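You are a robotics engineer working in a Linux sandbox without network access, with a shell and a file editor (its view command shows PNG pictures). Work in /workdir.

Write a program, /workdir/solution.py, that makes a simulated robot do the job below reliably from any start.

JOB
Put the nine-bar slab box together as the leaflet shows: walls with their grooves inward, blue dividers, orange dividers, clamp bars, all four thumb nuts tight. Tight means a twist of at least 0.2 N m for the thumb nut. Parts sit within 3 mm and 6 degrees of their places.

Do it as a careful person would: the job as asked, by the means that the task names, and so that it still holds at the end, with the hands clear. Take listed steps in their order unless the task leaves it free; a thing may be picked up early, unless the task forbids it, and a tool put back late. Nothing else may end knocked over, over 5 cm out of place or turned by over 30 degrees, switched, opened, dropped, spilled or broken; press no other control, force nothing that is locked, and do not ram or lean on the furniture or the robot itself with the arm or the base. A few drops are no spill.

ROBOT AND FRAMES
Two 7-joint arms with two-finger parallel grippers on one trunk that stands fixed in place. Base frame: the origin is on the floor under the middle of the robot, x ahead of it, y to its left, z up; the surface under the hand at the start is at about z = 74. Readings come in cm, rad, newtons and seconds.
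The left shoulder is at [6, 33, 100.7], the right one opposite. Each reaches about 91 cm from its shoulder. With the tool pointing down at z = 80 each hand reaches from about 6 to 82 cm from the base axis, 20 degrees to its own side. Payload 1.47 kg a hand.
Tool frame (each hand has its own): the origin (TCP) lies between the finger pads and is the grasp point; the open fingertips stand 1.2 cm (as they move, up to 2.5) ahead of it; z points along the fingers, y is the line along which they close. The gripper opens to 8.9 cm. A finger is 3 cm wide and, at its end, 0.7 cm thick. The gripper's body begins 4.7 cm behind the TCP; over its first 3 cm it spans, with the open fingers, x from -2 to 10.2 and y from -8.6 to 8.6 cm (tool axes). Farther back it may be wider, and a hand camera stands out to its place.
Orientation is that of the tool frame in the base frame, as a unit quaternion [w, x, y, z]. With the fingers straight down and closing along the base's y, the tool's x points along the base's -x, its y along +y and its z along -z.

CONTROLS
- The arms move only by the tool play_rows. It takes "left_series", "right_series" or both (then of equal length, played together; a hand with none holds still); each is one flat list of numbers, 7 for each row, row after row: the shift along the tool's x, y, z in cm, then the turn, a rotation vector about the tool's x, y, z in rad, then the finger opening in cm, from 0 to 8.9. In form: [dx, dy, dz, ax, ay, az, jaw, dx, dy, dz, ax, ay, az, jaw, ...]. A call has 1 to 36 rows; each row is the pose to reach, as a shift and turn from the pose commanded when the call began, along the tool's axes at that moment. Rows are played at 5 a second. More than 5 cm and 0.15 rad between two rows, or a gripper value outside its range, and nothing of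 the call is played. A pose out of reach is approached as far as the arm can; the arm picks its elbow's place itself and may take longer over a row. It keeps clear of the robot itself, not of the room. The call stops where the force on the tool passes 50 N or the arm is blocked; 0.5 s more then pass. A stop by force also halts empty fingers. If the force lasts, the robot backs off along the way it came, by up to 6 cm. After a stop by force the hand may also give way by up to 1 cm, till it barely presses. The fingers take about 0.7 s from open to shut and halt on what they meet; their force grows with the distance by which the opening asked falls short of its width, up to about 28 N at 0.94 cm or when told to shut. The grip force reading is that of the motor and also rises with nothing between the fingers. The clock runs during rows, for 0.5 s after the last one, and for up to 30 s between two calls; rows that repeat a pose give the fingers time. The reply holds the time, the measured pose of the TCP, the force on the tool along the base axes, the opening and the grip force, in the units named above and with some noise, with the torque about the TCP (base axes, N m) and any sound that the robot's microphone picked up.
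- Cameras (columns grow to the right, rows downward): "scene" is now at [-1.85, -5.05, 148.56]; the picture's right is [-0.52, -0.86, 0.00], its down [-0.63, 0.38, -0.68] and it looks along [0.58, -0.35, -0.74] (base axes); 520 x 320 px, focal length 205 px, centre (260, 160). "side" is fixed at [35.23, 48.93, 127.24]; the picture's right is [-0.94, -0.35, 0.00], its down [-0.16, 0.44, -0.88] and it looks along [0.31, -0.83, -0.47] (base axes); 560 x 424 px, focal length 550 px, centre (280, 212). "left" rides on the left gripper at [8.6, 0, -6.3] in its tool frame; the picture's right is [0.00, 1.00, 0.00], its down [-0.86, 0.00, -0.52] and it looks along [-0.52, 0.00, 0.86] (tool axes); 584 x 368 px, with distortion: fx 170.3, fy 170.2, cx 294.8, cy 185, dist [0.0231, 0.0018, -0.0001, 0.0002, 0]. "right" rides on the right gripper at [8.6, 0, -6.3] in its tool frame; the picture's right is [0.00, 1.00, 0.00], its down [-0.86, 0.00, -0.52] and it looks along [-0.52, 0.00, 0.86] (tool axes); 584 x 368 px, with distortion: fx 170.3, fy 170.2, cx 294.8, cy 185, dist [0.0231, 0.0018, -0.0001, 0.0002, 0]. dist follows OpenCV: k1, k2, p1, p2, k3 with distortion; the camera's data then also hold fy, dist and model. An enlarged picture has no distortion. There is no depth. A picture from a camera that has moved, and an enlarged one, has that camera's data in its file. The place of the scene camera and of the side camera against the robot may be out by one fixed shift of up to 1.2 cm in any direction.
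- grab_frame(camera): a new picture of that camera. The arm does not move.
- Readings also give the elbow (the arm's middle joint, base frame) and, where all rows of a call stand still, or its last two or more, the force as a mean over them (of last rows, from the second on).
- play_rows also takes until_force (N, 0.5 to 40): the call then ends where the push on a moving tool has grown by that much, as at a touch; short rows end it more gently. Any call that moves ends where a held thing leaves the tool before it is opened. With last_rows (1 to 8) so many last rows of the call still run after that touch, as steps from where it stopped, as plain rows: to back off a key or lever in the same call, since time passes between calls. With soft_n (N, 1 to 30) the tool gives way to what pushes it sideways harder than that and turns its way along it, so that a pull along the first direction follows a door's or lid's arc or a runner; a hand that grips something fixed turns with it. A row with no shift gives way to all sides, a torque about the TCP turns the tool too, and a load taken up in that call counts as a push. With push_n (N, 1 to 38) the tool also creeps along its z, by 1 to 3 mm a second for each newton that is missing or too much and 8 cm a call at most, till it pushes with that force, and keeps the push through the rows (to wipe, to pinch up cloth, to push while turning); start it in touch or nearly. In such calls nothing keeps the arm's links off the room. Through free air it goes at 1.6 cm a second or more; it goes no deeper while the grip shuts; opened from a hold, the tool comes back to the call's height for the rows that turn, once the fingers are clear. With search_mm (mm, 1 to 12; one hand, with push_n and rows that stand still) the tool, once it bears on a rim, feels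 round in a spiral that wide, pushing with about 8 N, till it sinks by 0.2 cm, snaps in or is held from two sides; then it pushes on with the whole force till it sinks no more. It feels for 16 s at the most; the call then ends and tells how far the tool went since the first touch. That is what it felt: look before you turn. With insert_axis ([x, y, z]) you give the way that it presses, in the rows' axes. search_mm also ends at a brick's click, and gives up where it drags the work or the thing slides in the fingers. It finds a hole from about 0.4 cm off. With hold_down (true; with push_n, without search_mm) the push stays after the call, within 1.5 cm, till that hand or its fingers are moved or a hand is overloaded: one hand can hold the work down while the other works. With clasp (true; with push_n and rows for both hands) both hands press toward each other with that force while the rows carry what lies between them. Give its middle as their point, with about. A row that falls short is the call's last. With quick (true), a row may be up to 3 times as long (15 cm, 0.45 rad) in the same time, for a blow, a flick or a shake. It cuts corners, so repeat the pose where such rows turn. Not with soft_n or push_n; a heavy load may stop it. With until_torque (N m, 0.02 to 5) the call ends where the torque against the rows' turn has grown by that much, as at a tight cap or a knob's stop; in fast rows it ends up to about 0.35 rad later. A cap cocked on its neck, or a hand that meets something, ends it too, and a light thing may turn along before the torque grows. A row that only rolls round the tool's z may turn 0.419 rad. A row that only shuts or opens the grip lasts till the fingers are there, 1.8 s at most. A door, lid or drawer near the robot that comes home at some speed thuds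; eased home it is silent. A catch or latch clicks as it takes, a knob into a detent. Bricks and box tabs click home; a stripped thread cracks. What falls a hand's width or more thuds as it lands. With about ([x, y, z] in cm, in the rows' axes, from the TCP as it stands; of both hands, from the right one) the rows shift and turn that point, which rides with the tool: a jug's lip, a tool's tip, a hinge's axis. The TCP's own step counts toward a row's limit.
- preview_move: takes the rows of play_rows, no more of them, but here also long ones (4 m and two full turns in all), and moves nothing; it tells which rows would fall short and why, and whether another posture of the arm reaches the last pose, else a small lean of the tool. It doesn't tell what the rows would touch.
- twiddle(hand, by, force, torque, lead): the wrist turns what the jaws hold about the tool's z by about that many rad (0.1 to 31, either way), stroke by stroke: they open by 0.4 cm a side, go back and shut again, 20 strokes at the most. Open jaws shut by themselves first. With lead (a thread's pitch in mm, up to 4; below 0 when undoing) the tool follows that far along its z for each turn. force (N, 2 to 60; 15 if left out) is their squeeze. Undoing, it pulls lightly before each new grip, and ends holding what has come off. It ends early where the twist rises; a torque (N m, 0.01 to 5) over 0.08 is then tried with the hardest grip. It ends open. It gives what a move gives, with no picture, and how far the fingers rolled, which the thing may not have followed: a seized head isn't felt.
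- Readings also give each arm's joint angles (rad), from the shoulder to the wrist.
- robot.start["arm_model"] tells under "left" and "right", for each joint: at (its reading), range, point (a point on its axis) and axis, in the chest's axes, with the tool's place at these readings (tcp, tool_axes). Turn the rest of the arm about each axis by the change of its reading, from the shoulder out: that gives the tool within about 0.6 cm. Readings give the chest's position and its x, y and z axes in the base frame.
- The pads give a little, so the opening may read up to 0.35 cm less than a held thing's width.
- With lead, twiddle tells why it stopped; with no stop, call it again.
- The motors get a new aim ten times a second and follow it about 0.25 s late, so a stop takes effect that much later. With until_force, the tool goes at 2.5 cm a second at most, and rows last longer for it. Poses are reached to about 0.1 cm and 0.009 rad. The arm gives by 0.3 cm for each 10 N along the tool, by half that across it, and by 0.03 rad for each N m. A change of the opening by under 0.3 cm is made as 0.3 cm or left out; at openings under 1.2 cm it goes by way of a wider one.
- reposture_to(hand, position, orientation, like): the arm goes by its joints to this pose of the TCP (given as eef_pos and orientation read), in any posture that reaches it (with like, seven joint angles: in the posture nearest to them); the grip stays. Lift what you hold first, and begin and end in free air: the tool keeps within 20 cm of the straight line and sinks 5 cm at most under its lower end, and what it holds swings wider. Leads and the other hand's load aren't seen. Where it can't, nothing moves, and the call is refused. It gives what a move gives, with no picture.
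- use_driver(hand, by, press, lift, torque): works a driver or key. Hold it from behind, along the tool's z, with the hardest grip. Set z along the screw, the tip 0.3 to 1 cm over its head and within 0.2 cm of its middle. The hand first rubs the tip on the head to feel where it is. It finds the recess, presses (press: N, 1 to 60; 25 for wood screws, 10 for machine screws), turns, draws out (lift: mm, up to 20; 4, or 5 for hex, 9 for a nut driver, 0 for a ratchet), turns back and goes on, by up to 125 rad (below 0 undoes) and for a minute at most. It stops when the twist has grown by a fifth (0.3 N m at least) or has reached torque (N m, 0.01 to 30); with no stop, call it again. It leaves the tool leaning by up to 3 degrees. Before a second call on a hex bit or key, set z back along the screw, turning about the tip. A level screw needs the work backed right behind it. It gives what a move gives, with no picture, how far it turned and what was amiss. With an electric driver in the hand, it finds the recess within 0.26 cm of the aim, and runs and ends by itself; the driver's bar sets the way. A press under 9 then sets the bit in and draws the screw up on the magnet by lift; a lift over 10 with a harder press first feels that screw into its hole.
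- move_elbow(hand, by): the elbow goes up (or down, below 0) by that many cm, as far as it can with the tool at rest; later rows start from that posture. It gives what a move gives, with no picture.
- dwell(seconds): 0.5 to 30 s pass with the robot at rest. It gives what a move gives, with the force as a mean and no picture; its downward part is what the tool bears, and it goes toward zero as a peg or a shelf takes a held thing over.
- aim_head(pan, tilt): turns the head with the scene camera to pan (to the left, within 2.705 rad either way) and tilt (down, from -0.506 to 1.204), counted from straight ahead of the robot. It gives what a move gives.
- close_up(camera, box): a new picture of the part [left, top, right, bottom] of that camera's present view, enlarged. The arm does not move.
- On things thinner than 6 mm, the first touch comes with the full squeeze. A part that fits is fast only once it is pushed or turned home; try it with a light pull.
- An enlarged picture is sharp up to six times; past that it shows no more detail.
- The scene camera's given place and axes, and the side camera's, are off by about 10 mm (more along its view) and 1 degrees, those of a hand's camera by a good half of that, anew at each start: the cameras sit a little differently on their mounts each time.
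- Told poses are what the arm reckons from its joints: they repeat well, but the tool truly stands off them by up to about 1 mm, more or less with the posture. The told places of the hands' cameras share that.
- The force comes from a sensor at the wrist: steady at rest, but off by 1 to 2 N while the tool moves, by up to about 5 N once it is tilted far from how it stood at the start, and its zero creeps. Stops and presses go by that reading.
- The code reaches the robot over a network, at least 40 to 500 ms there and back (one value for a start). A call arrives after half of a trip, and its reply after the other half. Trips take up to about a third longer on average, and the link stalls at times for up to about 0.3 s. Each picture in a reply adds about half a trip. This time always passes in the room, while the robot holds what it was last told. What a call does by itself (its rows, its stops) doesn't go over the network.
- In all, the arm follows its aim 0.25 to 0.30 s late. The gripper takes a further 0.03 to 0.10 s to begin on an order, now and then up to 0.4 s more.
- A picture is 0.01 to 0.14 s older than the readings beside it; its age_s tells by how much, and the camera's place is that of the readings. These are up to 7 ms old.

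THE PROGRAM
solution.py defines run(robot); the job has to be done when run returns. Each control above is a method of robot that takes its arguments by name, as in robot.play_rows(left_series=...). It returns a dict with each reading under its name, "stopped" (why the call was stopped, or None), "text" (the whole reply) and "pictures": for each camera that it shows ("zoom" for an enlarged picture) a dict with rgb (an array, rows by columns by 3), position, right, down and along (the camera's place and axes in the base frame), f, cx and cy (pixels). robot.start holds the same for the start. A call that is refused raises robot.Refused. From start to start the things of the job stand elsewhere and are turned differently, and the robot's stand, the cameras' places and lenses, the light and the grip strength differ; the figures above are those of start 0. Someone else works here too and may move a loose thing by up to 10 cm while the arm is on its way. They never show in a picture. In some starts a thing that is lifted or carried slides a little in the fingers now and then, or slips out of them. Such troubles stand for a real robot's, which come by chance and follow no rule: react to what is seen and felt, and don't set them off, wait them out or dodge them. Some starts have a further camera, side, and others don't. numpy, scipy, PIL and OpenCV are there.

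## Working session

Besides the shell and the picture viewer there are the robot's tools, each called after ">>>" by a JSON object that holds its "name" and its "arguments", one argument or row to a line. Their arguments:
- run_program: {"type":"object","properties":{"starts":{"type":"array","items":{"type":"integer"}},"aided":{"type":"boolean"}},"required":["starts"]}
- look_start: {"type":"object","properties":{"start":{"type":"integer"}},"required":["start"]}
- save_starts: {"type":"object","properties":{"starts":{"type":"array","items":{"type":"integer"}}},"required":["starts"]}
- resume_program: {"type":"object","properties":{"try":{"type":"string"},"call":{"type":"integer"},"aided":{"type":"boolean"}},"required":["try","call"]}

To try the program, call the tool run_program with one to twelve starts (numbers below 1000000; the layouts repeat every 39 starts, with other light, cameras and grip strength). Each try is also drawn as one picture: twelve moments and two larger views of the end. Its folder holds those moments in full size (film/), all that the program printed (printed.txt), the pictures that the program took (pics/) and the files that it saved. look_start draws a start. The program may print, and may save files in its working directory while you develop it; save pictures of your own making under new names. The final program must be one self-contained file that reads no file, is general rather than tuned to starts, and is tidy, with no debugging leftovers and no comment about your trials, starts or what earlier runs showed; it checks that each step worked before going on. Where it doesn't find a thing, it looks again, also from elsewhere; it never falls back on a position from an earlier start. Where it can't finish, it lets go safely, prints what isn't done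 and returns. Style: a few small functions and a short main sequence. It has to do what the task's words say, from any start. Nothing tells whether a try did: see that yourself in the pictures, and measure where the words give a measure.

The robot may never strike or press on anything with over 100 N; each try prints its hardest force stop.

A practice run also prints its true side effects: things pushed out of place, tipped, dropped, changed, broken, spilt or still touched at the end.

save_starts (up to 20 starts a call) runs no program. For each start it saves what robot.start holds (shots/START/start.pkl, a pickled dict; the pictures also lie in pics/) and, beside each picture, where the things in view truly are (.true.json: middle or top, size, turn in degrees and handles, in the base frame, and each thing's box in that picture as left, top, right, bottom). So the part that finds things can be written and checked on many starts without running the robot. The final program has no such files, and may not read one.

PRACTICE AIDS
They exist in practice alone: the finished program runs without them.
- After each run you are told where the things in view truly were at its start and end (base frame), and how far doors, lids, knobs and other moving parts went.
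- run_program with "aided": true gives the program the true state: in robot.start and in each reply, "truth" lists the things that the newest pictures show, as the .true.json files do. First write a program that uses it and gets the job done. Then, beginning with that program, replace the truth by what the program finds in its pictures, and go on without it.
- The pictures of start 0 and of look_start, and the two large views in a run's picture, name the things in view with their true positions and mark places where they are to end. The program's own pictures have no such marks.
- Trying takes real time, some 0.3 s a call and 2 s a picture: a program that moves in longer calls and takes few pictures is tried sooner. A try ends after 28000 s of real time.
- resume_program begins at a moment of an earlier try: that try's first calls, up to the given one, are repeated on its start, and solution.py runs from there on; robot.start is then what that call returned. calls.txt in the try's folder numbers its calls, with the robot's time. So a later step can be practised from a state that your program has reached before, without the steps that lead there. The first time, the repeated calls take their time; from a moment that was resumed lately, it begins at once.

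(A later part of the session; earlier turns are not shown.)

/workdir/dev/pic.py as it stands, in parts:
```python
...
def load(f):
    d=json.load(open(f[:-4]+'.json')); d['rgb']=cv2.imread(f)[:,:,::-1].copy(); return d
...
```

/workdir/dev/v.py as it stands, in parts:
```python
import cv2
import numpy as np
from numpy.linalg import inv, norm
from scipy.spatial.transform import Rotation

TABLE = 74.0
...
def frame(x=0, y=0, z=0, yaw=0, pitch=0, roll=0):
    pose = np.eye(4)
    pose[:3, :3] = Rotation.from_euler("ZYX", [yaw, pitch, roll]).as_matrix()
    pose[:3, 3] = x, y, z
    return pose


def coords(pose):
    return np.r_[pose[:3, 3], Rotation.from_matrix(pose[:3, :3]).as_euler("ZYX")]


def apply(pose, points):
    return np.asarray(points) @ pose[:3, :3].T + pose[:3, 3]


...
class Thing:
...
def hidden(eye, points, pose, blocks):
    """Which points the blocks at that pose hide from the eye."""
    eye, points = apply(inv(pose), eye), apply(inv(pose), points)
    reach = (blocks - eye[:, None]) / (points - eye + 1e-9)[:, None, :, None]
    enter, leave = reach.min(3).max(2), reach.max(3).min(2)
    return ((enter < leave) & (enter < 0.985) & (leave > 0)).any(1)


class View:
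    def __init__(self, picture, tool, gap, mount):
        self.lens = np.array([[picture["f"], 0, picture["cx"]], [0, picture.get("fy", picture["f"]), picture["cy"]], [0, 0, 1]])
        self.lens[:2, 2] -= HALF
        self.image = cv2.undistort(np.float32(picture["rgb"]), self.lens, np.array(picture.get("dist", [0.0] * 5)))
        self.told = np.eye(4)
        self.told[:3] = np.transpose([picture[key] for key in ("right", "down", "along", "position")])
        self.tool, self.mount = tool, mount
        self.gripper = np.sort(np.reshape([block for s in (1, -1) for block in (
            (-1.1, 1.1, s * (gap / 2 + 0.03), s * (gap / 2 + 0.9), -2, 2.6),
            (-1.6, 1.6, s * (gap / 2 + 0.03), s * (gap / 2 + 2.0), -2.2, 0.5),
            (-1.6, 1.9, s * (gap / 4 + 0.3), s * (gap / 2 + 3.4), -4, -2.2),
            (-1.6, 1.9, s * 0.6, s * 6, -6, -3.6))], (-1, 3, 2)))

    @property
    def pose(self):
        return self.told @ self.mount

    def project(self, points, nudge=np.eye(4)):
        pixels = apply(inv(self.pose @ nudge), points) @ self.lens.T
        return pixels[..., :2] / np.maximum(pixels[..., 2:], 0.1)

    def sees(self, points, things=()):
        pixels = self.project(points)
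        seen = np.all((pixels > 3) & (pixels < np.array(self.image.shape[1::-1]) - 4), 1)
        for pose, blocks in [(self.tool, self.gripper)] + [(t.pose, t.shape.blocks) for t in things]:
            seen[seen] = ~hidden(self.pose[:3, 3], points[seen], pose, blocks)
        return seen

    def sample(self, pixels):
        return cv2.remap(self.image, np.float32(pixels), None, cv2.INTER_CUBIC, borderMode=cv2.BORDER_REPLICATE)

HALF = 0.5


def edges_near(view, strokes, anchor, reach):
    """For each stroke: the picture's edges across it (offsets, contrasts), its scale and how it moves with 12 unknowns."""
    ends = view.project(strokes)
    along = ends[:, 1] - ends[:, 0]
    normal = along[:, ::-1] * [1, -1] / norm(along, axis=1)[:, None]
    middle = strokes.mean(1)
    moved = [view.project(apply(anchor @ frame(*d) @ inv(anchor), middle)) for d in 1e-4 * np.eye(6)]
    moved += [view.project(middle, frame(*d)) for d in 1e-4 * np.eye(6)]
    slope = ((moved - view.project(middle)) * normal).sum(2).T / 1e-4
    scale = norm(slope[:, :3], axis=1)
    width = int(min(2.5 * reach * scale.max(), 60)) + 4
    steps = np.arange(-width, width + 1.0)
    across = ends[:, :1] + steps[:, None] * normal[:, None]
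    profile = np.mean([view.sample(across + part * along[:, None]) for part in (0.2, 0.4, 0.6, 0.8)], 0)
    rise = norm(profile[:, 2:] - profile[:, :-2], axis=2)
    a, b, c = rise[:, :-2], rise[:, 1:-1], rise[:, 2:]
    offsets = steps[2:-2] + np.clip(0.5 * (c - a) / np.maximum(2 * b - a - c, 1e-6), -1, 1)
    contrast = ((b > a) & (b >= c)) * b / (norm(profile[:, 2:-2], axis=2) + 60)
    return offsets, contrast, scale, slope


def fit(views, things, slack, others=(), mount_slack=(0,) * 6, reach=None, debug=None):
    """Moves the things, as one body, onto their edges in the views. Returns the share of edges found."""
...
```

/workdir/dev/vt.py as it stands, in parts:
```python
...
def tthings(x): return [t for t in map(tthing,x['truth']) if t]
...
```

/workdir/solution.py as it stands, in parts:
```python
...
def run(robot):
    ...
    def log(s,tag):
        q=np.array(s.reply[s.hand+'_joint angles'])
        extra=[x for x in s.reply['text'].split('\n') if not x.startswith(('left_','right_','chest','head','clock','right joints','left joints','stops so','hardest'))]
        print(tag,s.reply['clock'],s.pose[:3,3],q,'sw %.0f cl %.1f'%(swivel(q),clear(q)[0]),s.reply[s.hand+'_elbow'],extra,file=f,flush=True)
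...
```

View /tmp/m.png

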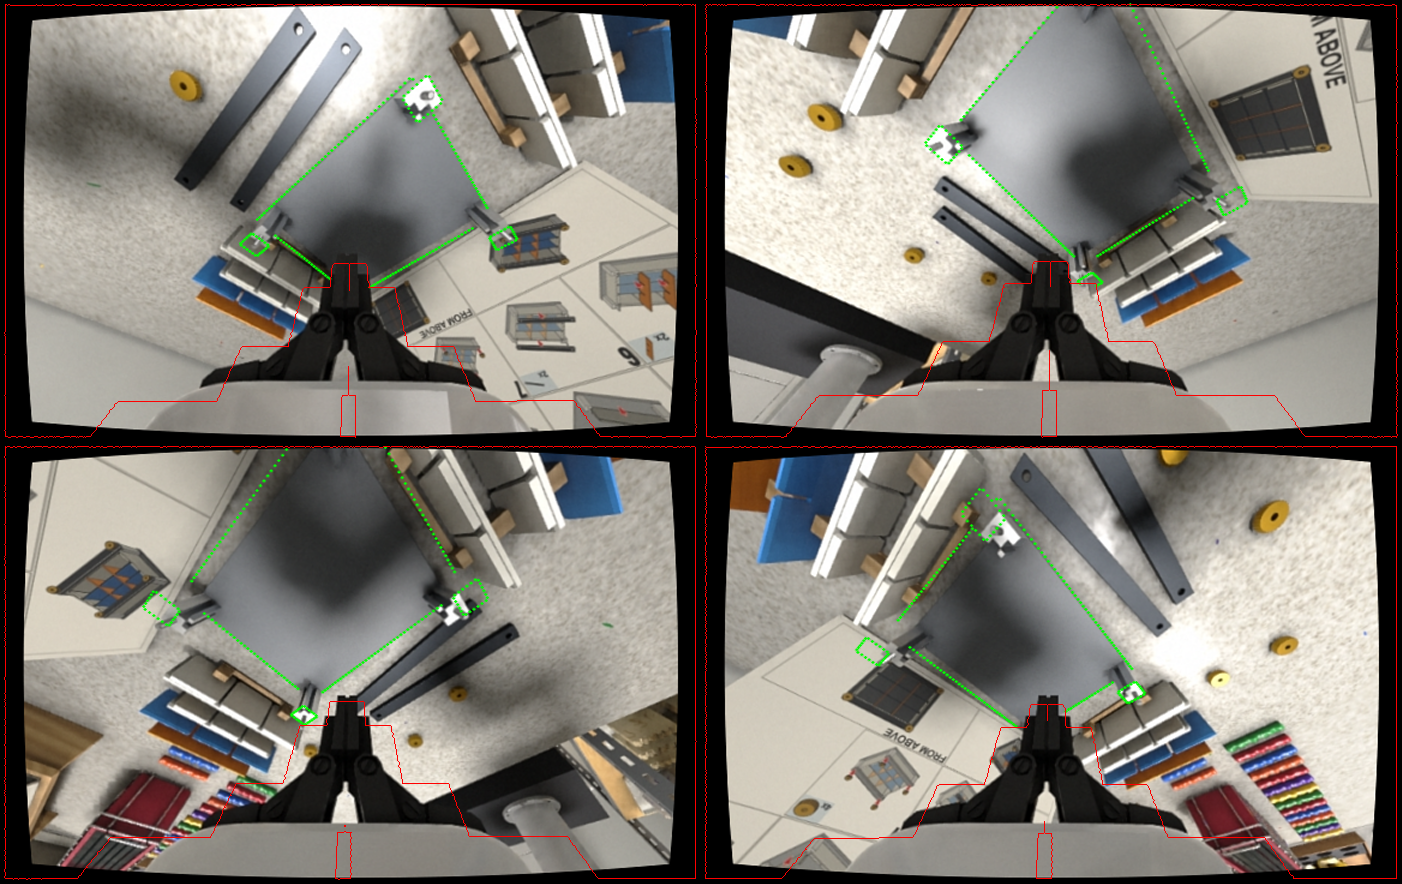

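```bash
cd /workdir/dev; python3 - <<'EOF'
import re
s=open('v.py').read()
a=s.index('class View:'); b=s.index('def edges_near')
s=s[:a]+'''class View:
    def __init__(self, picture, tool, gap, mount):
        self.image = np.float32(picture["rgb"])
        self.focal = picture["f"], picture.get("fy", picture["f"])
        self.centre = picture["cx"] - HALF, picture["cy"] - HALF
        self.dist = picture.get("dist", [0] * 4)[:4]
        self.told = np.eye(4)
        self.told[:3] = np.transpose([picture[key] for key in ("right", "down", "along", "position")])
        self.tool, self.mount = tool, mount
        self.gripper = np.sort(np.reshape([block for s in (1, -1) for block in (
            (-1.1, 1.1, s * (gap / 2 + 0.03), s * (gap / 2 + 0.9), -2, 2.6),
            (-1.6, 1.6, s * (gap / 2 + 0.03), s * (gap / 2 + 1.7), -2.2, 0.5),
            (-1.6, 1.9, s * (gap / 4 + 0.3), s * (gap / 2 + 2.8), -4, -2.2),
            (-1.6, 1.9, s * 0.7, s * 5, -6, -3.6),
            (-4, 3, 0, s * 7, -12, -6.2))], (-1, 3, 2)))

    @property
    def pose(self):
        return self.told @ self.mount

    def project(self, points, nudge=np.eye(4)):
        local = apply(inv(self.pose @ nudge), points)
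        flat = local[..., :2] / np.maximum(local[..., 2:], 0.1)
        k1, k2, p1, p2 = self.dist
        r2 = (flat ** 2).sum(-1, keepdims=True)
        return (flat * (1 + r2 * (k1 + r2 * k2) + 2 * flat @ [[p2], [p1]]) + r2 * [p2, p1]) * self.focal + self.centre

    def sees(self, points, things=()):
        pixels = self.project(points)
        seen = np.all((pixels > 3) & (pixels < np.array(self.image.shape[1::-1]) - 4), -1)
        for pose, blocks in [(self.tool, self.gripper)] + [(t.pose, t.shape.blocks) for t in things]:
            seen[seen] = ~hidden(self.pose[:3, 3], points[seen], pose, blocks)
        return seen

    def sample(self, pixels):
        return cv2.remap(self.image, np.float32(pixels), None, cv2.INTER_CUBIC, borderMode=cv2.BORDER_REPLICATE)

    def plan(self, grid):
        """The picture laid flat on a level grid of points, and where that is valid."""
        coarse = grid[::4, ::4]
        rays = coarse - self.pose[:3, 3]
        valid = self.sees(coarse) & (norm(rays[..., :2], axis=2) < -1.5 * rays[..., 2])
        return self.sample(self.project(grid)), cv2.resize(np.float32(valid), grid.shape[1::-1]) > 0.99

HALF = 0.5


def level_grid(x0, x1, y0, y1, z, step):
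    return np.stack(np.broadcast_arrays(np.arange(x0, x1, step)[:, None], np.arange(y0, y1, step), z), -1)


def calibrate(views, debug=None):
    """Finds how the camera really sits on the hand, by making the table's grain agree between the views."""
    mount, half = views[0].mount, 16
    grid = level_grid(22, 86, -80, 20, TABLE, 0.15)
    for search in (26, 8, 3):
        plans, matches = [], []
        for view in views:
            image, valid = view.plan(grid)
            grey = np.log(image.mean(2).clip(0) + 20)
            grain = np.tanh(8 * (cv2.GaussianBlur(grey, None, 1) - cv2.GaussianBlur(grey, None, 4)))
            plans.append((view, grain * valid, cv2.erode(np.uint8(valid), np.ones((2 * half, 2 * half)))))
        edge = half + search
        for (one, grain1, valid1), (two, grain2, valid2) in combinations(plans, 2):
            for i, j in 24 * np.argwhere((valid1 & valid2)[edge:-edge:24, edge:-edge:24]) + edge:
                score = cv2.matchTemplate(grain2[i - edge:i + edge, j - edge:j + edge],
                                          grain1[i - half:i + half, j - half:j + half], cv2.TM_CCOEFF_NORMED)
                di, dj = np.unravel_index(score.argmax(), score.shape)
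                if score.max() > 0.6:
                    matches.append([(view.told, apply(inv(view.pose), point)) for view, point in
                                    ((one, grid[i, j]), (two, grid[i + di - search, j + dj - search]))])
        told, rays = (np.array([[end[k] for end in match] for match in matches]) for k in (0, 1))

        def misfit(error):
            poses = told @ frame(*error)
            ways = np.einsum("...ij,...j", poses[..., :3, :3], rays)
            spots = poses[..., :2, 3] + ways[..., :2] * ((TABLE - poses[..., 2, 3]) / ways[..., 2])[..., None]
            return (spots[:, 0] - spots[:, 1]).ravel()

        result = least_squares(misfit, coords(mount), loss="cauchy", f_scale=0.02 * search, x_scale="jac")
        mount[:] = frame(*result.x)
        if debug is not None: debug.append((len(matches), np.mean(abs(result.fun) < 0.15), np.median(abs(result.fun))))


'''+s[b:]
s=s.replace("import cv2\n","from itertools import combinations\nimport cv2\n").replace("from scipy.spatial","from scipy.optimize import least_squares\nfrom scipy.spatial")
open('v.py','w').write(s)
EOF
cat > t1.py <<'EOF'
from vt import *
import pickle
M={}
for s in data.STARTS:
    r=data.run(f'008_start{s}')
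    for idx in (range(6),range(6,10),range(10)):
        t=time.time(); mount=np.eye(4); V=[view(r[i],mount) for i in idx]; d=[]; calibrate(V,d); c=coords(mount)
        T=tthings(r[6]); b=[t for t in T if t.name=='base'][0]; p0=b.pose.copy(); O=[t for t in T if t is not b]
        q=fit(V,[b],(.2,.2,.2,.03,0,0),O); e=coords(b.pose)-coords(p0)
        print(s,c[:3],np.degrees(c[3:]),np.array(d[0]),np.array(d[-1]),'base q %.2f'%q,e[:3],'%.2f'%np.degrees(e[3]),'%.1fs'%(time.time()-t))
    M[s]=mount
pickle.dump(M,open('mounts.pkl','wb'))
EOF
python3 t1.py
```

```text
0 [-0.05  0.06 -0.94] [-0.64 -0.38 -0.38] [1091.      0.68    0.09] [1125.      0.79    0.  ] base q 0.67 [ 0.07 -0.05  0.09] 0.05 2.6sTraceback (most recent call last):
  File "/workdir/dev/t1.py", line 7, in <module>
    t=time.time(); mount=np.eye(4); V=[view(r[i],mount) for i in idx]; d=[]; calibrate(V,d); c=coords(mount)
                                                                             ~~~~~~~~~^^^^^
  File "/workdir/dev/v.py", line 150, in calibrate
    result = least_squares(misfit, coords(mount), loss="cauchy", f_scale=0.02 * search, x_scale="jac")
    return func(*args, **kwargs)
    vector_fun = VectorFunction(
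        fun_wrapped,
    ...<6 lines>...
        workers=workers
    )
    self._update_fun()
    ~~~~~~~~~~~~~~~~^^
    self.f = self.fun_wrapped(xp_copy(self.x))
             ~~~~~~~~~~~~~~~~^^^^^^^^^^^^^^^^^
    return np.atleast_1d(self.fun(x))
                         ~~~~~~~~^^^
    return self.f(x, *self.args, **self.kwargs)
           ~~~~~~^^^^^^^^^^^^^^^^^^^^^^^^^^^^^^
  File "/workdir/dev/v.py", line 145, in misfit
    poses = told @ frame(*error)
            ~~~~~^~~~~~~~~~~~~~~
ValueError: matmul: Input operand 1 has a mismatch in its core dimension 0, with gufunc signature (n?,k),(k,m?)->(n?,m?) (size 4 is different from 0)
```

```bash
cd /workdir/dev; python3 - <<'EOF'
s=open('v.py').read()
s=s.replace('''                di, dj = np.unravel_index(score.argmax(), score.shape)
                if score.max() > 0.6:
                    matches.append([(view.told, apply(inv(view.pose), point)) for view, point in
                                    ((one, grid[i, j]), (two, grid[i + di - search, j + dj - search]))])
''','''                if score.max() > 0.6:
                    shift = 0.15 * (np.array(center_of_mass((score / score.max() - 0.75).clip(0))) - search)
                    matches.append([(view.told, apply(inv(view.pose), point)) for view, point in
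                                    ((one, grid[i, j]), (two, grid[i, j] + [*shift, 0]))])
''').replace("from scipy.optimize","from scipy.ndimage import center_of_mass\nfrom scipy.optimize")
open('v.py','w').write(s)
EOF
sed -i 's/(range(6),range(6,10),range(10))/(range(6),range(10))/' t1.py; python3 t1.py
```

```text
0 [-0.02  0.08 -0.96] [-0.63 -0.41 -0.37] [1091.      0.63    0.1 ] [1121.      0.89    0.04] base q 0.68 [ 0.07 -0.06  0.11] 0.04 2.6s
0 [-0.01  0.05 -0.93] [-0.62 -0.42 -0.39] [2238.      0.5     0.15] [2084.      0.83    0.05] base q 0.66 [ 0.05 -0.05  0.05] 0.06 4.9s
2 [-0.14 -0.56  0.66] [ 0.19  0.27 -0.15] [953.     0.63   0.08] [957.     0.82   0.03] base q 0.57 [ 0.19  0.12 -0.  ] -0.41 2.8s
2 [-0.12 -0.58  0.67] [ 0.19  0.25 -0.17] [1847.      0.56    0.11] [1733.      0.78    0.04] base q 0.58 [ 0.17  0.09 -0.01] -0.40 5.3s
3 [ 0.3  -0.52 -0.5 ] [0.06 0.54 0.4 ] [1107.      0.57    0.12] [1171.      0.8     0.05] base q 0.47 [ 0.05 -0.1   0.01] 0.39 2.9s
3 [ 0.36 -0.54 -0.5 ] [0.06 0.5  0.41] [2356.      0.46    0.17] [2339.      0.76    0.07] base q 0.46 [ 0.06 -0.09 -0.02] 0.32 5.2s
4 [-0.25  0.13  0.37] [-0.   -0.1   0.51] [1029.      0.68    0.08] [1019.      0.88    0.03] base q 0.62 [-0.02 -0.05  0.05] -0.16 2.5s
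4 [-0.23  0.08  0.38] [-0.03 -0.11  0.47] [2077.      0.49    0.16] [1868.      0.78    0.05] base q 0.61 [-0.05 -0.07 -0.03] -0.18 4.8s
5 [-0.86 -0.1  -1.09] [-0.52  0.2  -0.21] [1004.      0.7     0.09] [1118.      0.89    0.03] base q 0.62 [-0.1  -0.06 -0.1 ] 0.08 2.7s
5 [-0.85 -0.11 -1.1 ] [-0.53  0.2  -0.21] [2032.      0.52    0.14] [2061.      0.84    0.04] base q 0.61 [-0.09 -0.06 -0.1 ] 0.08 5.3s
6 [-0.23 -0.48  0.74] [-0.01 -0.24  0.22] [1026.      0.5     0.15] [1074.      0.78    0.05] base q 0.42 [-0.02  0.03  0.16] 0.10 2.7s
6 [-0.22 -0.52  0.78] [-0.02 -0.25  0.2 ] [2027.      0.42    0.22] [1913.      0.73    0.06] base q 0.41 [-0.07  0.04 -0.05] 0.20 4.9s
8 [0.32 0.22 0.89] [-0.3  -0.63 -0.29] [1104.      0.56    0.13] [1063.      0.88    0.04] base q 0.58 [ 0.07  0.   -0.1 ] -0.30 2.5s
8 [0.34 0.19 0.89] [-0.29 -0.65 -0.32] [2288.      0.47    0.17] [2013.      0.84    0.04] base q 0.57 [ 0.06  0.01 -0.1 ] -0.33 5.1s
9 [-0.38  0.09 -0.58] [-0.26 -0.03 -0.09] [1082.      0.64    0.1 ] [1155.      0.88    0.03] base q 0.57 [ 0.07  0.09 -0.05] 0.52 2.7s
9 [-0.34  0.04 -0.57] [-0.25 -0.07 -0.14] [2303.      0.47    0.17] [2244.      0.82    0.04] base q 0.56 [ 0.06  0.1  -0.07] 0.50 5.2s
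10 [ 0.58 -0.23 -0.66] [ 0.1  -0.08 -0.34] [1122.      0.68    0.07] [1193.      0.86    0.03] base q 0.50 [-0.08 -0.08 -0.03] 0.42 2.7s
10 [ 0.59 -0.23 -0.64] [ 0.1  -0.09 -0.33] [2400.      0.62    0.09] [2406.      0.83    0.03] base q 0.52 [-0.1  -0.07 -0.06] 0.40 5.0s
11 [-0.35 -0.64  1.11] [ 0.22 -0.38 -0.51] [1072.      0.63    0.08] [1113.      0.84    0.04] base q 0.39 [ 0.03 -0.01 -0.02] -0.31 2.7s
11 [-0.36 -0.69  1.1 ] [ 0.2  -0.37 -0.55] [2227.      0.46    0.18] [2080.      0.78    0.05] base q 0.40 [ 0.05 -0.01 -0.1 ] -0.29 4.9s
12 [-0.25  0.06  1.03] [ 0.52 -0.47 -0.27] [1043.      0.61    0.09] [985.     0.88   0.02] base q 0.56 [ 0.09  0.07 -0.04] 0.41 2.6s
12 [-0.25  0.03  1.03] [ 0.51 -0.47 -0.29] [2296.      0.44    0.18] [1921.      0.81    0.04] base q 0.57 [ 0.08  0.08 -0.09] 0.43 4.7s
25 [ 0.24 -0.21 -1.49] [-0.5   0.38  0.35] [1123.      0.67    0.08] [1202.      0.86    0.04] base q 0.63 [-0.14  0.02  0.04] 0.09 2.6s
25 [ 0.24 -0.23 -1.46] [-0.5   0.38  0.33] [2177.      0.53    0.14] [2161.      0.81    0.05] base q 0.61 [-0.15  0.   -0.02] 0.08 4.7s
```

```bash
cd /workdir/dev; cat > t2.py <<'EOF'
from vt import *
import pickle,sys,collections,copy
M=pickle.load(open('mounts.pkl','rb')); rng=np.random.default_rng(0)
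for a in sys.argv[1:]: exec('v.'+a)
def err(a,b):
    e=coords(inv(b)@a); e[3:]=np.degrees(e[3:]); return e
PLACES=[('long wall',0,7.8,0,3.7),('long wall',0,-7.8,180,3.7),('short wall',9.9,0,-90,3.7),('short wall',-9.9,0,90,3.7),('blue divider',0,2.45,0,3.65),('blue divider',0,-2.45,0,3.65),('orange divider',3.15,0,90,3.65),('orange divider',-3.15,0,90,3.65),('clamp bar',0,8.5,0,6.7),('clamp bar',0,-8.5,0,6.7)]
def box(T):
    b=[t for t in T if t.name=='base'][0]; out=[b]; used=[b]
    for n,x,y,a,z in PLACES:
        P=b.pose@frame(x,y,z,np.radians(a))
        for t in T:
            if t.name==n and norm(t.pose[:3,3]-P[:3,3])<0.4: out.append(Thing(n,P)); used.append(t)
    return out,[t for t in T if t not in used]
def shake(ts,s):
    d=ts[0].pose@frame(*(rng.normal(size=6)*s))@inv(ts[0].pose)
    for t in ts: t.pose=d@t.pose
if __name__=='__main__':
  R=collections.defaultdict(list)
  for s in (0,2,3,8,9,10,12,25,4,5,6):
    r=data.run(f'008_start{s}'); last=None
    for i,x in enumerate(r):
        tag,_,name=x['tag'].partition(' '); T=tthings(x)
        if tag not in('pre','held','hover','base','hoverzoom'): continue
        if tag=='hoverzoom' and name!='thumb nut': continue
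        w=view(x,M[s].copy())
        c=[t for t in T if t.name==name]
        if c and (tag=='pre' or x['gap']>.15):
            t=min(c,key=lambda t:norm(t.pose[:3,3]-x['tool'][:3,3])); O=[o for o in T if o is not t]; p0=t.pose.copy()
            if tag=='pre': shake([t],(.2,.2,0,.01,0,0)); q=fit([w],[t],(.3,.3,0,.03*(name!='thumb nut'),0,0),O); pre=t.pose.copy(); R[tag,name].append((s,i,q,*err(t.pose,p0)))
            elif tag=='held':
                h=coords(inv(x['tool'])@pre); h[1]=0; h[3]=np.round(h[3]/np.pi)*np.pi; t.pose=x['tool']@frame(*h); p1=t.pose.copy()
                q=fit([w],[t],(.1,.1,.03,.005,0,0),O); R[tag,name].append((s,i,q,*err(t.pose,p1))); inhand=inv(x['tool'])@t.pose
            else:
                t.pose=x['tool']@inhand; p1=t.pose.copy()
                q=fit([w],[t],(.05,.03,.3,.002,.02,0),O); R[tag,name].append((s,i,q,*err(t.pose,p1)))
                if abs(t.pose[2,3]-p0[2,3])>.17: print('z',s,i,tag,name,err(t.pose,p1),p0[2,3]-p1[2,3])
        if tag in('base','hover') and any(t.name=='base' for t in T):
            B,O=box(T); p0=B[0].pose.copy()
            if tag=='base':
                shake(B,(.15,.15,0,.01,0,0)); q=fit([w],B,(.3,.3,0,.02,0,0),O); R['box',tag].append((s,i,q,*err(B[0].pose,p0))); last=B[0].pose.copy()
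            elif last is not None:
                d=last@inv(p0)
                for t in B: t.pose=d@t.pose
                q=fit([w],B,(.1,.1,0,.005,0,0),O); R['box',name].append((s,i,q,*err(B[0].pose,last))); last=None
  for k in sorted(R):
    a=np.array(R[k]); w=np.argmax(abs(a[:,3:5]).max(1)); print('%-28s'%' '.join(k),len(a),'q %.2f %.2f'%(a[:,2].min(),np.median(a[:,2])),'med',np.median(a[:,3:8],0),'rms',np.sqrt((a[:,3:8]**2).mean(0)),'worst',a[w,:2].astype(int),a[w,3:5])
EOF
python3 t2.py
```

```text
z 0 32 hover long wall [-0.09 -0.21 -0.22  0.02  1.74 -0.  ] -0.024720817678613116
z 0 64 hover blue divider [-0.05  0.15 -0.28  0.13 -2.25  0.  ] 0.07317257818833411
z 0 91 hover orange divider [ 0.19 -0.01 -0.43 -0.05  2.01  0.  ] 0.04678692538001883
z 2 32 hover long wall [ 0.05  0.17 -0.03  0.04 -0.19  0.  ] 0.15237536108537597
z 2 59 hover blue divider [-0.02 -0.19 -0.18  0.24  1.54  0.03] 0.017360880154555502
z 2 68 hover blue divider [-0.01  0.19 -0.08  0.16  1.12  0.  ] 0.1010280043164613
z 2 86 hover orange divider [-0.02  0.    0.08  0.09 -0.93  0.  ] -0.13666848838470003
z 2 123 hoverzoom thumb nut [0. 0. 0. 0. 0. 0.] -0.2125643312802481
z 3 77 hover orange divider [-0.02  0.02  0.13  0.03  0.3  -0.  ] -0.0822147765391037
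z 3 86 hover orange divider [ 0.    0.01  0.26 -0.   -1.45  0.  ] 0.044812807178871594
z 8 14 hover clamp bar [ 0.05 -0.   -0.03  0.01 -0.07 -0.  ] 0.14535606908323473
z 8 23 hover long wall [-0.09 -0.06 -0.05  0.02 -0.57 -0.  ] 0.13728878131857414
z 8 64 hover blue divider [ 0.   -0.11 -0.69  0.11  0.81  0.  ] -0.33706161140894153
z 8 73 hover blue divider [ 0.04  0.04 -0.47  0.16  0.16 -0.  ] -0.03196990704098823
z 8 88 hover orange divider [ 0.08 -0.03 -0.17 -0.09 -0.32  0.  ] -0.8495872182781028
z 8 97 hover clamp bar [ 0.06  0.   -0.09 -0.03 -0.48  0.  ] 0.0977966557429113
z 8 111 hover clamp bar [-0.05 -0.23 -0.46  0.12  0.2   0.  ] -0.22749165834156315
z 9 22 hover clamp bar [ 0.08 -0.09 -0.17 -0.17  0.63 -0.  ] 0.06552589457422187
z 9 31 hover long wall [ 0.14 -0.15 -0.27 -0.05 -0.66 -0.  ] -0.028772511529481903
z 9 40 hover long wall [-0.1   0.15 -0.25 -0.11  0.21 -0.  ] 0.0971705702918797
z 9 67 hover blue divider [ 0.02 -0.12 -0.28  0.06 -1.1  -0.  ] 0.010132028623161204
z 9 76 hover blue divider [-0.01  0.15 -0.37 -0.01  1.37  0.  ] -0.032731257190363294
z 9 85 hover orange divider [-0.05 -0.04  0.36 -0.    0.21  0.  ] -0.07094639655683466
z 9 103 hover clamp bar [ 0.05 -0.08 -0.05  0.1   0.05 -0.  ] 0.16614868977966069
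z 10 15 hover long wall [ 0.06  0.17 -0.46  0.14  0.89  0.  ] -0.26511919219730373
z 10 38 hover short wall [-0.03  0.03  0.29  0.11 -1.73  0.  ] -0.027792300154573013
z 10 56 hover blue divider [ 0.04  0.03 -0.16 -0.02 -1.52  0.  ] 0.020570040304590975
z 10 74 hover orange divider [-0.02  0.05  0.18  0.11 -0.45  0.  ] -0.03937111694489204
z 10 97 hover clamp bar [-0.07  0.08 -0.22 -0.05  0.67 -0.  ] 0.07494242583840105
z 12 14 hover clamp bar [-0.04 -0.01 -0.21 -0.13  0.71 -0.  ] 0.015338240235095668
z 12 40 hover long wall [ 0.07  0.2  -0.22  0.06 -0.59  0.  ] 0.03514069692178623
z 12 94 hover orange divider [ 0.15  0.02  0.27  0.05 -0.86 -0.  ] -0.030128821284620244
z 12 103 hover clamp bar [-0.04 -0.17 -0.11  0.14  0.31 -0.  ] 0.08003867669069109
z 25 39 hover long wall [ 0.09  0.09 -0.18  0.02 -0.3  -0.  ] 0.07827636840791286
z 25 48 hover long wall [-0.03 -0.12 -0.29  0.23  0.24  0.  ] 0.022382855596902118
z 25 57 hover short wall [ 0.13  0.01 -0.2  -0.01  1.01 -0.  ] 0.06505615746787896
z 25 66 hover short wall [ 0.08  0.07 -0.24  0.25  1.01 -0.  ] -0.000277196114183198
z 25 75 hover blue divider [ 0.04  0.16 -0.87  0.06 -0.94  0.  ] -0.2103104255264725
z 25 84 hover blue divider [ 0.03 -0.04 -0.4  -0.08 -0.85 -0.  ] -0.02326644116729426
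z 25 93 hover orange divider [-0.03  0.04  0.27  0.04 -0.2  -0.  ] 0.06494604396652903
z 25 102 hover orange divider [ 0.03 -0.01  0.31  0.04  0.16 -0.  ] 0.026201413374465687
box base                     118 q 0.00 0.69 med [-0.02  0.04 -0.    0.11  0.  ] rms [0.08 0.15 0.   0.26 0.  ] worst [ 2 36] [-0.13  0.76]
box blue divider             16 q 0.55 0.67 med [-0.01 -0.02 -0.    0.03 -0.  ] rms [0.03 0.06 0.   0.1  0.  ] worst [ 0 73] [ 0.01 -0.15]
box clamp bar                16 q 0.62 0.76 med [-0.01  0.01 -0.    0.04  0.  ] rms [0.03 0.08 0.   0.14 0.  ] worst [ 3 95] [ 0.01 -0.21]
box long wall                16 q 0.45 0.62 med [-0.   -0.   -0.    0.02 -0.  ] rms [0.05 0.16 0.   0.1  0.  ] worst [12 31] [-0.04  0.5 ]
box orange divider           15 q 0.56 0.70 med [ 0.01  0.02 -0.    0.   -0.  ] rms [0.05 0.05 0.   0.08 0.  ] worst [ 0 82] [0.17 0.  ]
box short wall               16 q 0.56 0.68 med [ 0.02  0.02 -0.   -0.06 -0.  ] rms [0.08 0.05 0.   0.15 0.  ] worst [ 8 50] [-0.18  0.05]
box thumb nut                25 q 0.63 0.75 med [-0.02  0.01 -0.    0.05  0.  ] rms [0.06 0.07 0.   0.14 0.  ] worst [  8 129] [-0.15  0.03]
held blue divider            17 q 0.52 0.71 med [-0.03 -0.04 -0.01  0.06 -0.  ] rms [0.06 0.09 0.02 0.19 0.  ] worst [ 9 65] [-0.02  0.18]
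held clamp bar               34 q 0.55 0.80 med [-0.01  0.03 -0.05  0.   -0.  ] rms [0.05 0.09 0.06 0.15 0.  ] worst [12 12] [-0.18  0.13]
held long wall               16 q 0.63 0.72 med [ 0.03 -0.02 -0.04  0.04  0.  ] rms [0.08 0.08 0.07 0.12 0.  ] worst [ 9 38] [ 0.17 -0.15]
held orange divider          17 q 0.67 0.81 med [-0.   -0.01  0.02  0.01 -0.  ] rms [0.07 0.08 0.02 0.09 0.  ] worst [10 81] [-0.17 -0.01]
held short wall              18 q 0.60 0.68 med [-0.01 -0.   -0.02 -0.04  0.  ] rms [0.07 0.08 0.04 0.13 0.  ] worst [ 9 47] [ 0.08 -0.18]
held thumb nut               35 q 0.52 0.88 med [-0.    0.   -0.02  0.    0.  ] rms [0.04 0.12 0.02 0.   0.  ] worst [ 6 26] [-0.02 -0.19]
hover blue divider           16 q 0.53 0.68 med [-0.   -0.   -0.23  0.06 -0.04] rms [0.04 0.13 0.38 0.15 1.35] worst [ 2 68] [-0.01  0.19]
hover clamp bar              31 q 0.76 0.86 med [-0.02 -0.01 -0.09  0.02  0.14] rms [0.07 0.13 0.16 0.1  0.37] worst [ 25 111] [0.07 0.34]
hover long wall              16 q 0.63 0.74 med [ 0.01  0.02 -0.2   0.04 -0.02] rms [0.07 0.16 0.23 0.19 0.61] worst [ 2 23] [ 0.01 -0.23]
hover orange divider         15 q 0.63 0.77 med [ 0.    0.01  0.13  0.04 -0.22] rms [0.09 0.02 0.23 0.06 0.8 ] worst [ 0 91] [ 0.19 -0.01]
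hover short wall             16 q 0.57 0.67 med [ 0.01  0.01 -0.01  0.    0.12] rms [0.06 0.04 0.11 0.1  0.82] worst [25 57] [0.13 0.01]
hover thumb nut              30 q 0.70 0.83 med [ 0.02 -0.01 -0.05  0.    0.06] rms [0.03 0.03 0.08 0.   1.03] worst [  2 122] [ 0.02 -0.07]
hoverzoom thumb nut          27 q 0.00 0.00 med [ 0.  0.  0. -0.  0.] rms [0. 0. 0. 0. 0.] worst [  0 119] [0. 0.]
pre blue divider             17 q 0.60 0.79 med [ 0.02  0.01 -0.    0.02 -0.  ] rms [0.18 0.1  0.   0.22 0.  ] worst [ 0 60] [ 0.57 -0.02]
pre clamp bar                35 q 0.60 0.83 med [ 0.01  0.   -0.    0.04 -0.  ] rms [0.1  0.09 0.   0.25 0.  ] worst [  2 100] [-0.21  0.06]
pre long wall                16 q 0.58 0.79 med [-0.05 -0.03 -0.    0.05  0.  ] rms [0.17 0.1  0.   0.16 0.  ] worst [ 2 28] [-0.33 -0.18]
pre orange divider           17 q 0.62 0.85 med [ 0.05 -0.    0.    0.02  0.  ] rms [0.12 0.1  0.   0.14 0.  ] worst [12 81] [-0.21 -0.13]
pre short wall               18 q 0.57 0.77 med [-0.08 -0.01 -0.   -0.02 -0.  ] rms [0.23 0.17 0.   0.21 0.  ] worst [10 29] [-0.17  0.58]
pre thumb nut                44 q 0.17 0.75 med [-0.   -0.05 -0.   -0.16 -0.  ] rms [0.17 0.12 0.   0.57 0.  ] worst [ 10 130] [-0.84  0.09]
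```

```bash
cd /workdir/dev; cat ../runs/008_start0/pics/006_right.json; cat > /tmp/a.py <<'EOF'
import sys; sys.path.insert(0,'/workdir/dev')
from vt import *
for s in (0,9,25):
    r=data.run(f'008_start{s}')
    E=np.array([coords(inv(x['tool'])@view(x,np.eye(4)).told) for x in r[:60]]); E[:,3:]*=57.3
    print(np.median(E,0).round(3).tolist(),E.std(0),abs(E-np.median(E,0)).max(0))
EOF
python3 /tmp/a.py
```

```text
{"position": [44.97, -53.78, 108.47], "right": [-1.0, -0.0022, -0.0001], "down": [-0.002, 0.8586, 0.5126], "along": [-0.001, 0.5126, -0.8586], "f": 170.3, "cx": 294.8, "cy": 185.0, "fy": 170.2, "dist": [0.0231, 0.0018, -0.0001, 0.0002, 0], "model": "radial", "age_s": 0.092}[8.54, 0.057, -6.418, 90.05, 0.001, -31.119] [0.05 0.08 0.03 0.09 0.06 0.05] [0.17 0.18 0.1  0.44 0.21 0.14]
[8.641, -0.052, -6.423, 90.007, 0.039, -31.191] [0.1  0.08 0.05 0.06 0.11 0.07] [0.23 0.24 0.2  0.19 0.25 0.2 ]
[8.536, -0.054, -6.26, 90.073, 0.017, -31.158] [0.06 0.08 0.04 0.05 0.06 0.05] [0.14 0.17 0.11 0.18 0.13 0.12]
```

```bash
cd /workdir/dev; cat > /tmp/a.py <<'EOF'
import sys; sys.path.insert(0,'/workdir/dev')
from vt import *
for s in (9,):
    r=data.run(f'008_start{s}')
    for x in r[:12]+r[26:53]:
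        w=view(x,np.eye(4)); e=coords(inv(x['tool'])@w.told); e[3:]*=57.3
        print('%-22s'%x['tag'],x['tool'][:3,3],round(coords(x['tool'])[3]*57.3),e,'world',w.told[:3,3]-apply(x['tool'],[8.6,0,-6.3]))
EOF
python3 /tmp/a.py
```

```text
survey                 [ 44.9 -45.  102. ] -90 [  8.52  -0.06  -6.45  89.91   0.22 -31.09] world [0.06 0.08 0.15]
survey                 [ 65.89 -45.13 102.01] -90 [  8.44  -0.03  -6.22  89.87   0.22 -31.15] world [ 0.03  0.16 -0.08]
survey                 [ 66.02 -22.09 101.97] -90 [  8.41  -0.03  -6.49  89.86   0.06 -31.2 ] world [0.03 0.19 0.19]
survey                 [ 44.97 -15.08 102.  ] 90 [  8.78   0.04  -6.44  90.07  -0.   -31.14] world [0.04 0.18 0.14]
survey                 [ 66.   -12.07 102.03] 90 [  8.76  -0.01  -6.23  89.94  -0.19 -31.25] world [-0.01  0.16 -0.07]
survey                 [ 65.92 -35.   102.  ] 90 [  8.67   0.05  -6.37  90.15  -0.13 -31.25] world [0.05 0.07 0.07]
calib                  [ 65.13 -29.51  92.02] 135 [  8.7    0.19  -6.45  90.2   -0.08 -30.99] world [0.07 0.2  0.14]
calib                  [ 65.18 -29.47  91.94] 45 [  8.69  -0.09  -6.45  89.98   0.01 -31.23] world [0.01 0.13 0.15]
calib                  [ 65.17 -29.46  91.97] -45 [  8.54  -0.16  -6.42  89.84   0.12 -31.25] world [0.07 0.16 0.12]
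calib                  [ 65.11 -29.53  91.95] -135 [  8.49   0.05  -6.43  89.97   0.04 -31.11] world [0.04 0.12 0.13]
pre clamp bar          [ 56.97 -27.32  82.69] -88 [  8.51  -0.01  -6.38  89.99   0.16 -31.08] world [0.   0.09 0.08]
at clamp bar           [ 56.89 -27.3   76.65] -88 [  8.53  -0.06  -6.45  89.98   0.15 -31.11] world [0.05 0.08 0.15]
base                   [ 66.22 -29.45  92.01] -90 [  8.47   0.03  -6.38  90.02   0.09 -31.1 ] world [-0.03  0.13  0.08]
pre long wall          [ 68.9  -11.82  84.88] 0 [  8.66  -0.13  -6.42  90.01   0.03 -31.21] world [0.06 0.13 0.12]
at long wall           [ 68.89 -11.82  78.83] 0 [  8.64  -0.13  -6.43  90.01   0.02 -31.22] world [0.04 0.13 0.13]
held long wall         [ 68.87 -11.77  78.86] 0 [  8.66  -0.13  -6.4   90.04   0.05 -31.21] world [0.06 0.13 0.1 ]
lifted long wall       [ 68.9  -11.81  87.98] 0 [  8.59  -0.17  -6.41  90.04   0.03 -31.23] world [-0.01  0.17  0.11]
hover long wall        [ 62.31 -29.16  85.18] 88 [  8.74   0.03  -6.39  90.03  -0.1  -31.15] world [0.03 0.14 0.09]
hoverzoom long wall    [ 62.31 -29.16  85.18] 88 [  8.74   0.04  -6.4   90.05  -0.1  -31.15] world [0.04 0.14 0.1 ]
down long wall         [ 62.45 -29.13  79.41] 88 [  8.75   0.01  -6.44  90.03  -0.11 -31.19] world [0.01 0.15 0.14]
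after long wall        [ 55.62 -29.44  88.04] 90 [  8.8    0.02  -6.38  90.01  -0.19 -31.19] world [0.02 0.2  0.08]
base                   [ 66.23 -29.44  91.92] 90 [  8.71   0.01  -6.42  89.95   0.11 -31.23] world [0.01 0.11 0.12]
pre long wall          [ 68.85 -45.15  84.82] 0 [  8.64  -0.11  -6.43  90.05   0.   -31.24] world [0.04 0.11 0.13]
at long wall           [ 68.82 -45.17  78.77] 0 [  8.64  -0.11  -6.46  90.    -0.01 -31.14] world [0.04 0.11 0.16]
held long wall         [ 68.82 -45.15  78.8 ] 0 [  8.64  -0.13  -6.43  89.94   0.08 -31.23] world [0.04 0.13 0.13]
lifted long wall       [ 68.75 -45.16  87.89] 0 [  8.66  -0.14  -6.52  89.91   0.1  -31.03] world [0.06 0.14 0.22]
hover long wall        [ 71.37 -29.49  85.12] 90 [  8.74   0.05  -6.4   90.04  -0.05 -31.17] world [0.05 0.14 0.1 ]
hoverzoom long wall    [ 71.37 -29.49  85.12] 90 [  8.74   0.07  -6.44  90.06  -0.02 -31.17] world [0.07 0.14 0.14]
down long wall         [ 71.47 -29.47  79.39] 90 [  8.74   0.05  -6.39  90.11  -0.04 -31.17] world [0.05 0.14 0.09]
after long wall        [ 71.44 -29.48  87.94] 90 [  8.74   0.03  -6.47  89.95  -0.01 -31.19] world [0.03 0.14 0.17]
base                   [ 59.58 -29.51  91.9 ] 90 [  8.73   0.05  -6.49  90.01  -0.14 -31.14] world [0.05 0.13 0.19]
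pre short wall         [ 68.8  -49.51  84.74] 0 [  8.65  -0.15  -6.41  89.94   0.02 -31.27] world [0.05 0.15 0.11]
at short wall          [ 68.78 -49.53  78.75] 0 [  8.64  -0.14  -6.43  90.     0.01 -31.29] world [0.04 0.14 0.13]
held short wall        [ 68.78 -49.46  78.77] 0 [  8.65  -0.14  -6.42  90.04   0.06 -31.26] world [0.05 0.14 0.12]
lifted short wall      [ 68.8  -49.46  87.91] 0 [  8.67  -0.12  -6.41  90.    -0.02 -31.28] world [0.07 0.12 0.11]
hover short wall       [ 63.62 -39.28  85.18] 0 [  8.63  -0.06  -6.43  90.01  -0.05 -31.25] world [0.03 0.06 0.13]
hoverzoom short wall   [ 63.62 -39.28  85.18] 0 [  8.64  -0.06  -6.44  90.01  -0.04 -31.25] world [0.04 0.06 0.14]
down short wall        [ 63.57 -39.37  79.36] 0 [  8.62  -0.12  -6.44  90.01  -0.02 -31.25] world [0.02 0.12 0.14]
after short wall       [ 63.55 -39.41  87.87] 0 [  8.69  -0.19  -6.54  89.91   0.08 -31.14] world [0.09 0.19 0.24]
```

```bash
cd /workdir/dev; cat > /tmp/a.py <<'EOF'
import sys; sys.path.insert(0,'/workdir/dev')
from vt import *
import pickle
for s in data.STARTS:
    r=data.run(f'008_start{s}')
    E=np.array([np.array(x['position'])-apply(x['tool'],[8.6,0,-6.3]) for x in r if x['tag'].startswith(('held','at','down'))])
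    d=pickle.load(open(f'/workdir/shots/{s}/start.pkl','rb')); o=[]
    for h in('right','left'):
        T=np.eye(4); T[:3,3]=d[h+'_eef_pos']; T[:3,:3]=Rotation.from_quat(d[h+'_orientation'],scalar_first=True).as_matrix(); o.append(np.array(d['pictures'][h]['position'])-apply(T,[8.6,0,-6.3]))
    print(s,np.median(E,0),E.std(0),*o)
EOF
python3 /tmp/a.py
```

```text
0 [-0.07 -0.09  0.12] [0.02 0.02 0.02] [-0.12 -0.1   0.11] [ 0.04 -0.03 -0.03]
2 [0.11 0.11 0.12] [0.02 0.03 0.02] [0.07 0.13 0.12] [-0.08  0.01 -0.05]
3 [-0.01 -0.1   0.11] [0.02 0.02 0.02] [-0.06 -0.11  0.08] [ 0.06 -0.02 -0.01]
4 [-0.08 -0.03  0.08] [0.02 0.02 0.02] [-0.09 -0.06  0.13] [ 0.02 -0.02 -0.01]
5 [-0.04 -0.1   0.1 ] [0.02 0.03 0.01] [-0.04 -0.1   0.11] [ 0.04  0.02 -0.01]
6 [-0.12  0.04  0.12] [0.02 0.02 0.02] [-0.12  0.04  0.1 ] [ 0.01 -0.07 -0.01]
8 [0.12 0.01 0.11] [0.02 0.02 0.02] [ 0.1  -0.02  0.11] [-0.06  0.08 -0.  ]
9 [0.04 0.12 0.13] [0.02 0.02 0.02] [0.01 0.11 0.13] [-0.1   0.   -0.03]
10 [-0.12 -0.03  0.13] [0.02 0.02 0.02] [-0.14 -0.05  0.16] [ 0.04 -0.03 -0.04]
11 [0.1  0.08 0.11] [0.   0.   0.01] [0.05 0.11 0.12] [-0.1   0.03 -0.04]
12 [0.12 0.06 0.12] [0.02 0.03 0.02] [0.08 0.06 0.11] [-0.1   0.01 -0.02]
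25 [-0.12  0.   -0.04] [0.03 0.05 0.02] [-0.03  0.02 -0.01] [-0.01 -0.05 -0.04]
```

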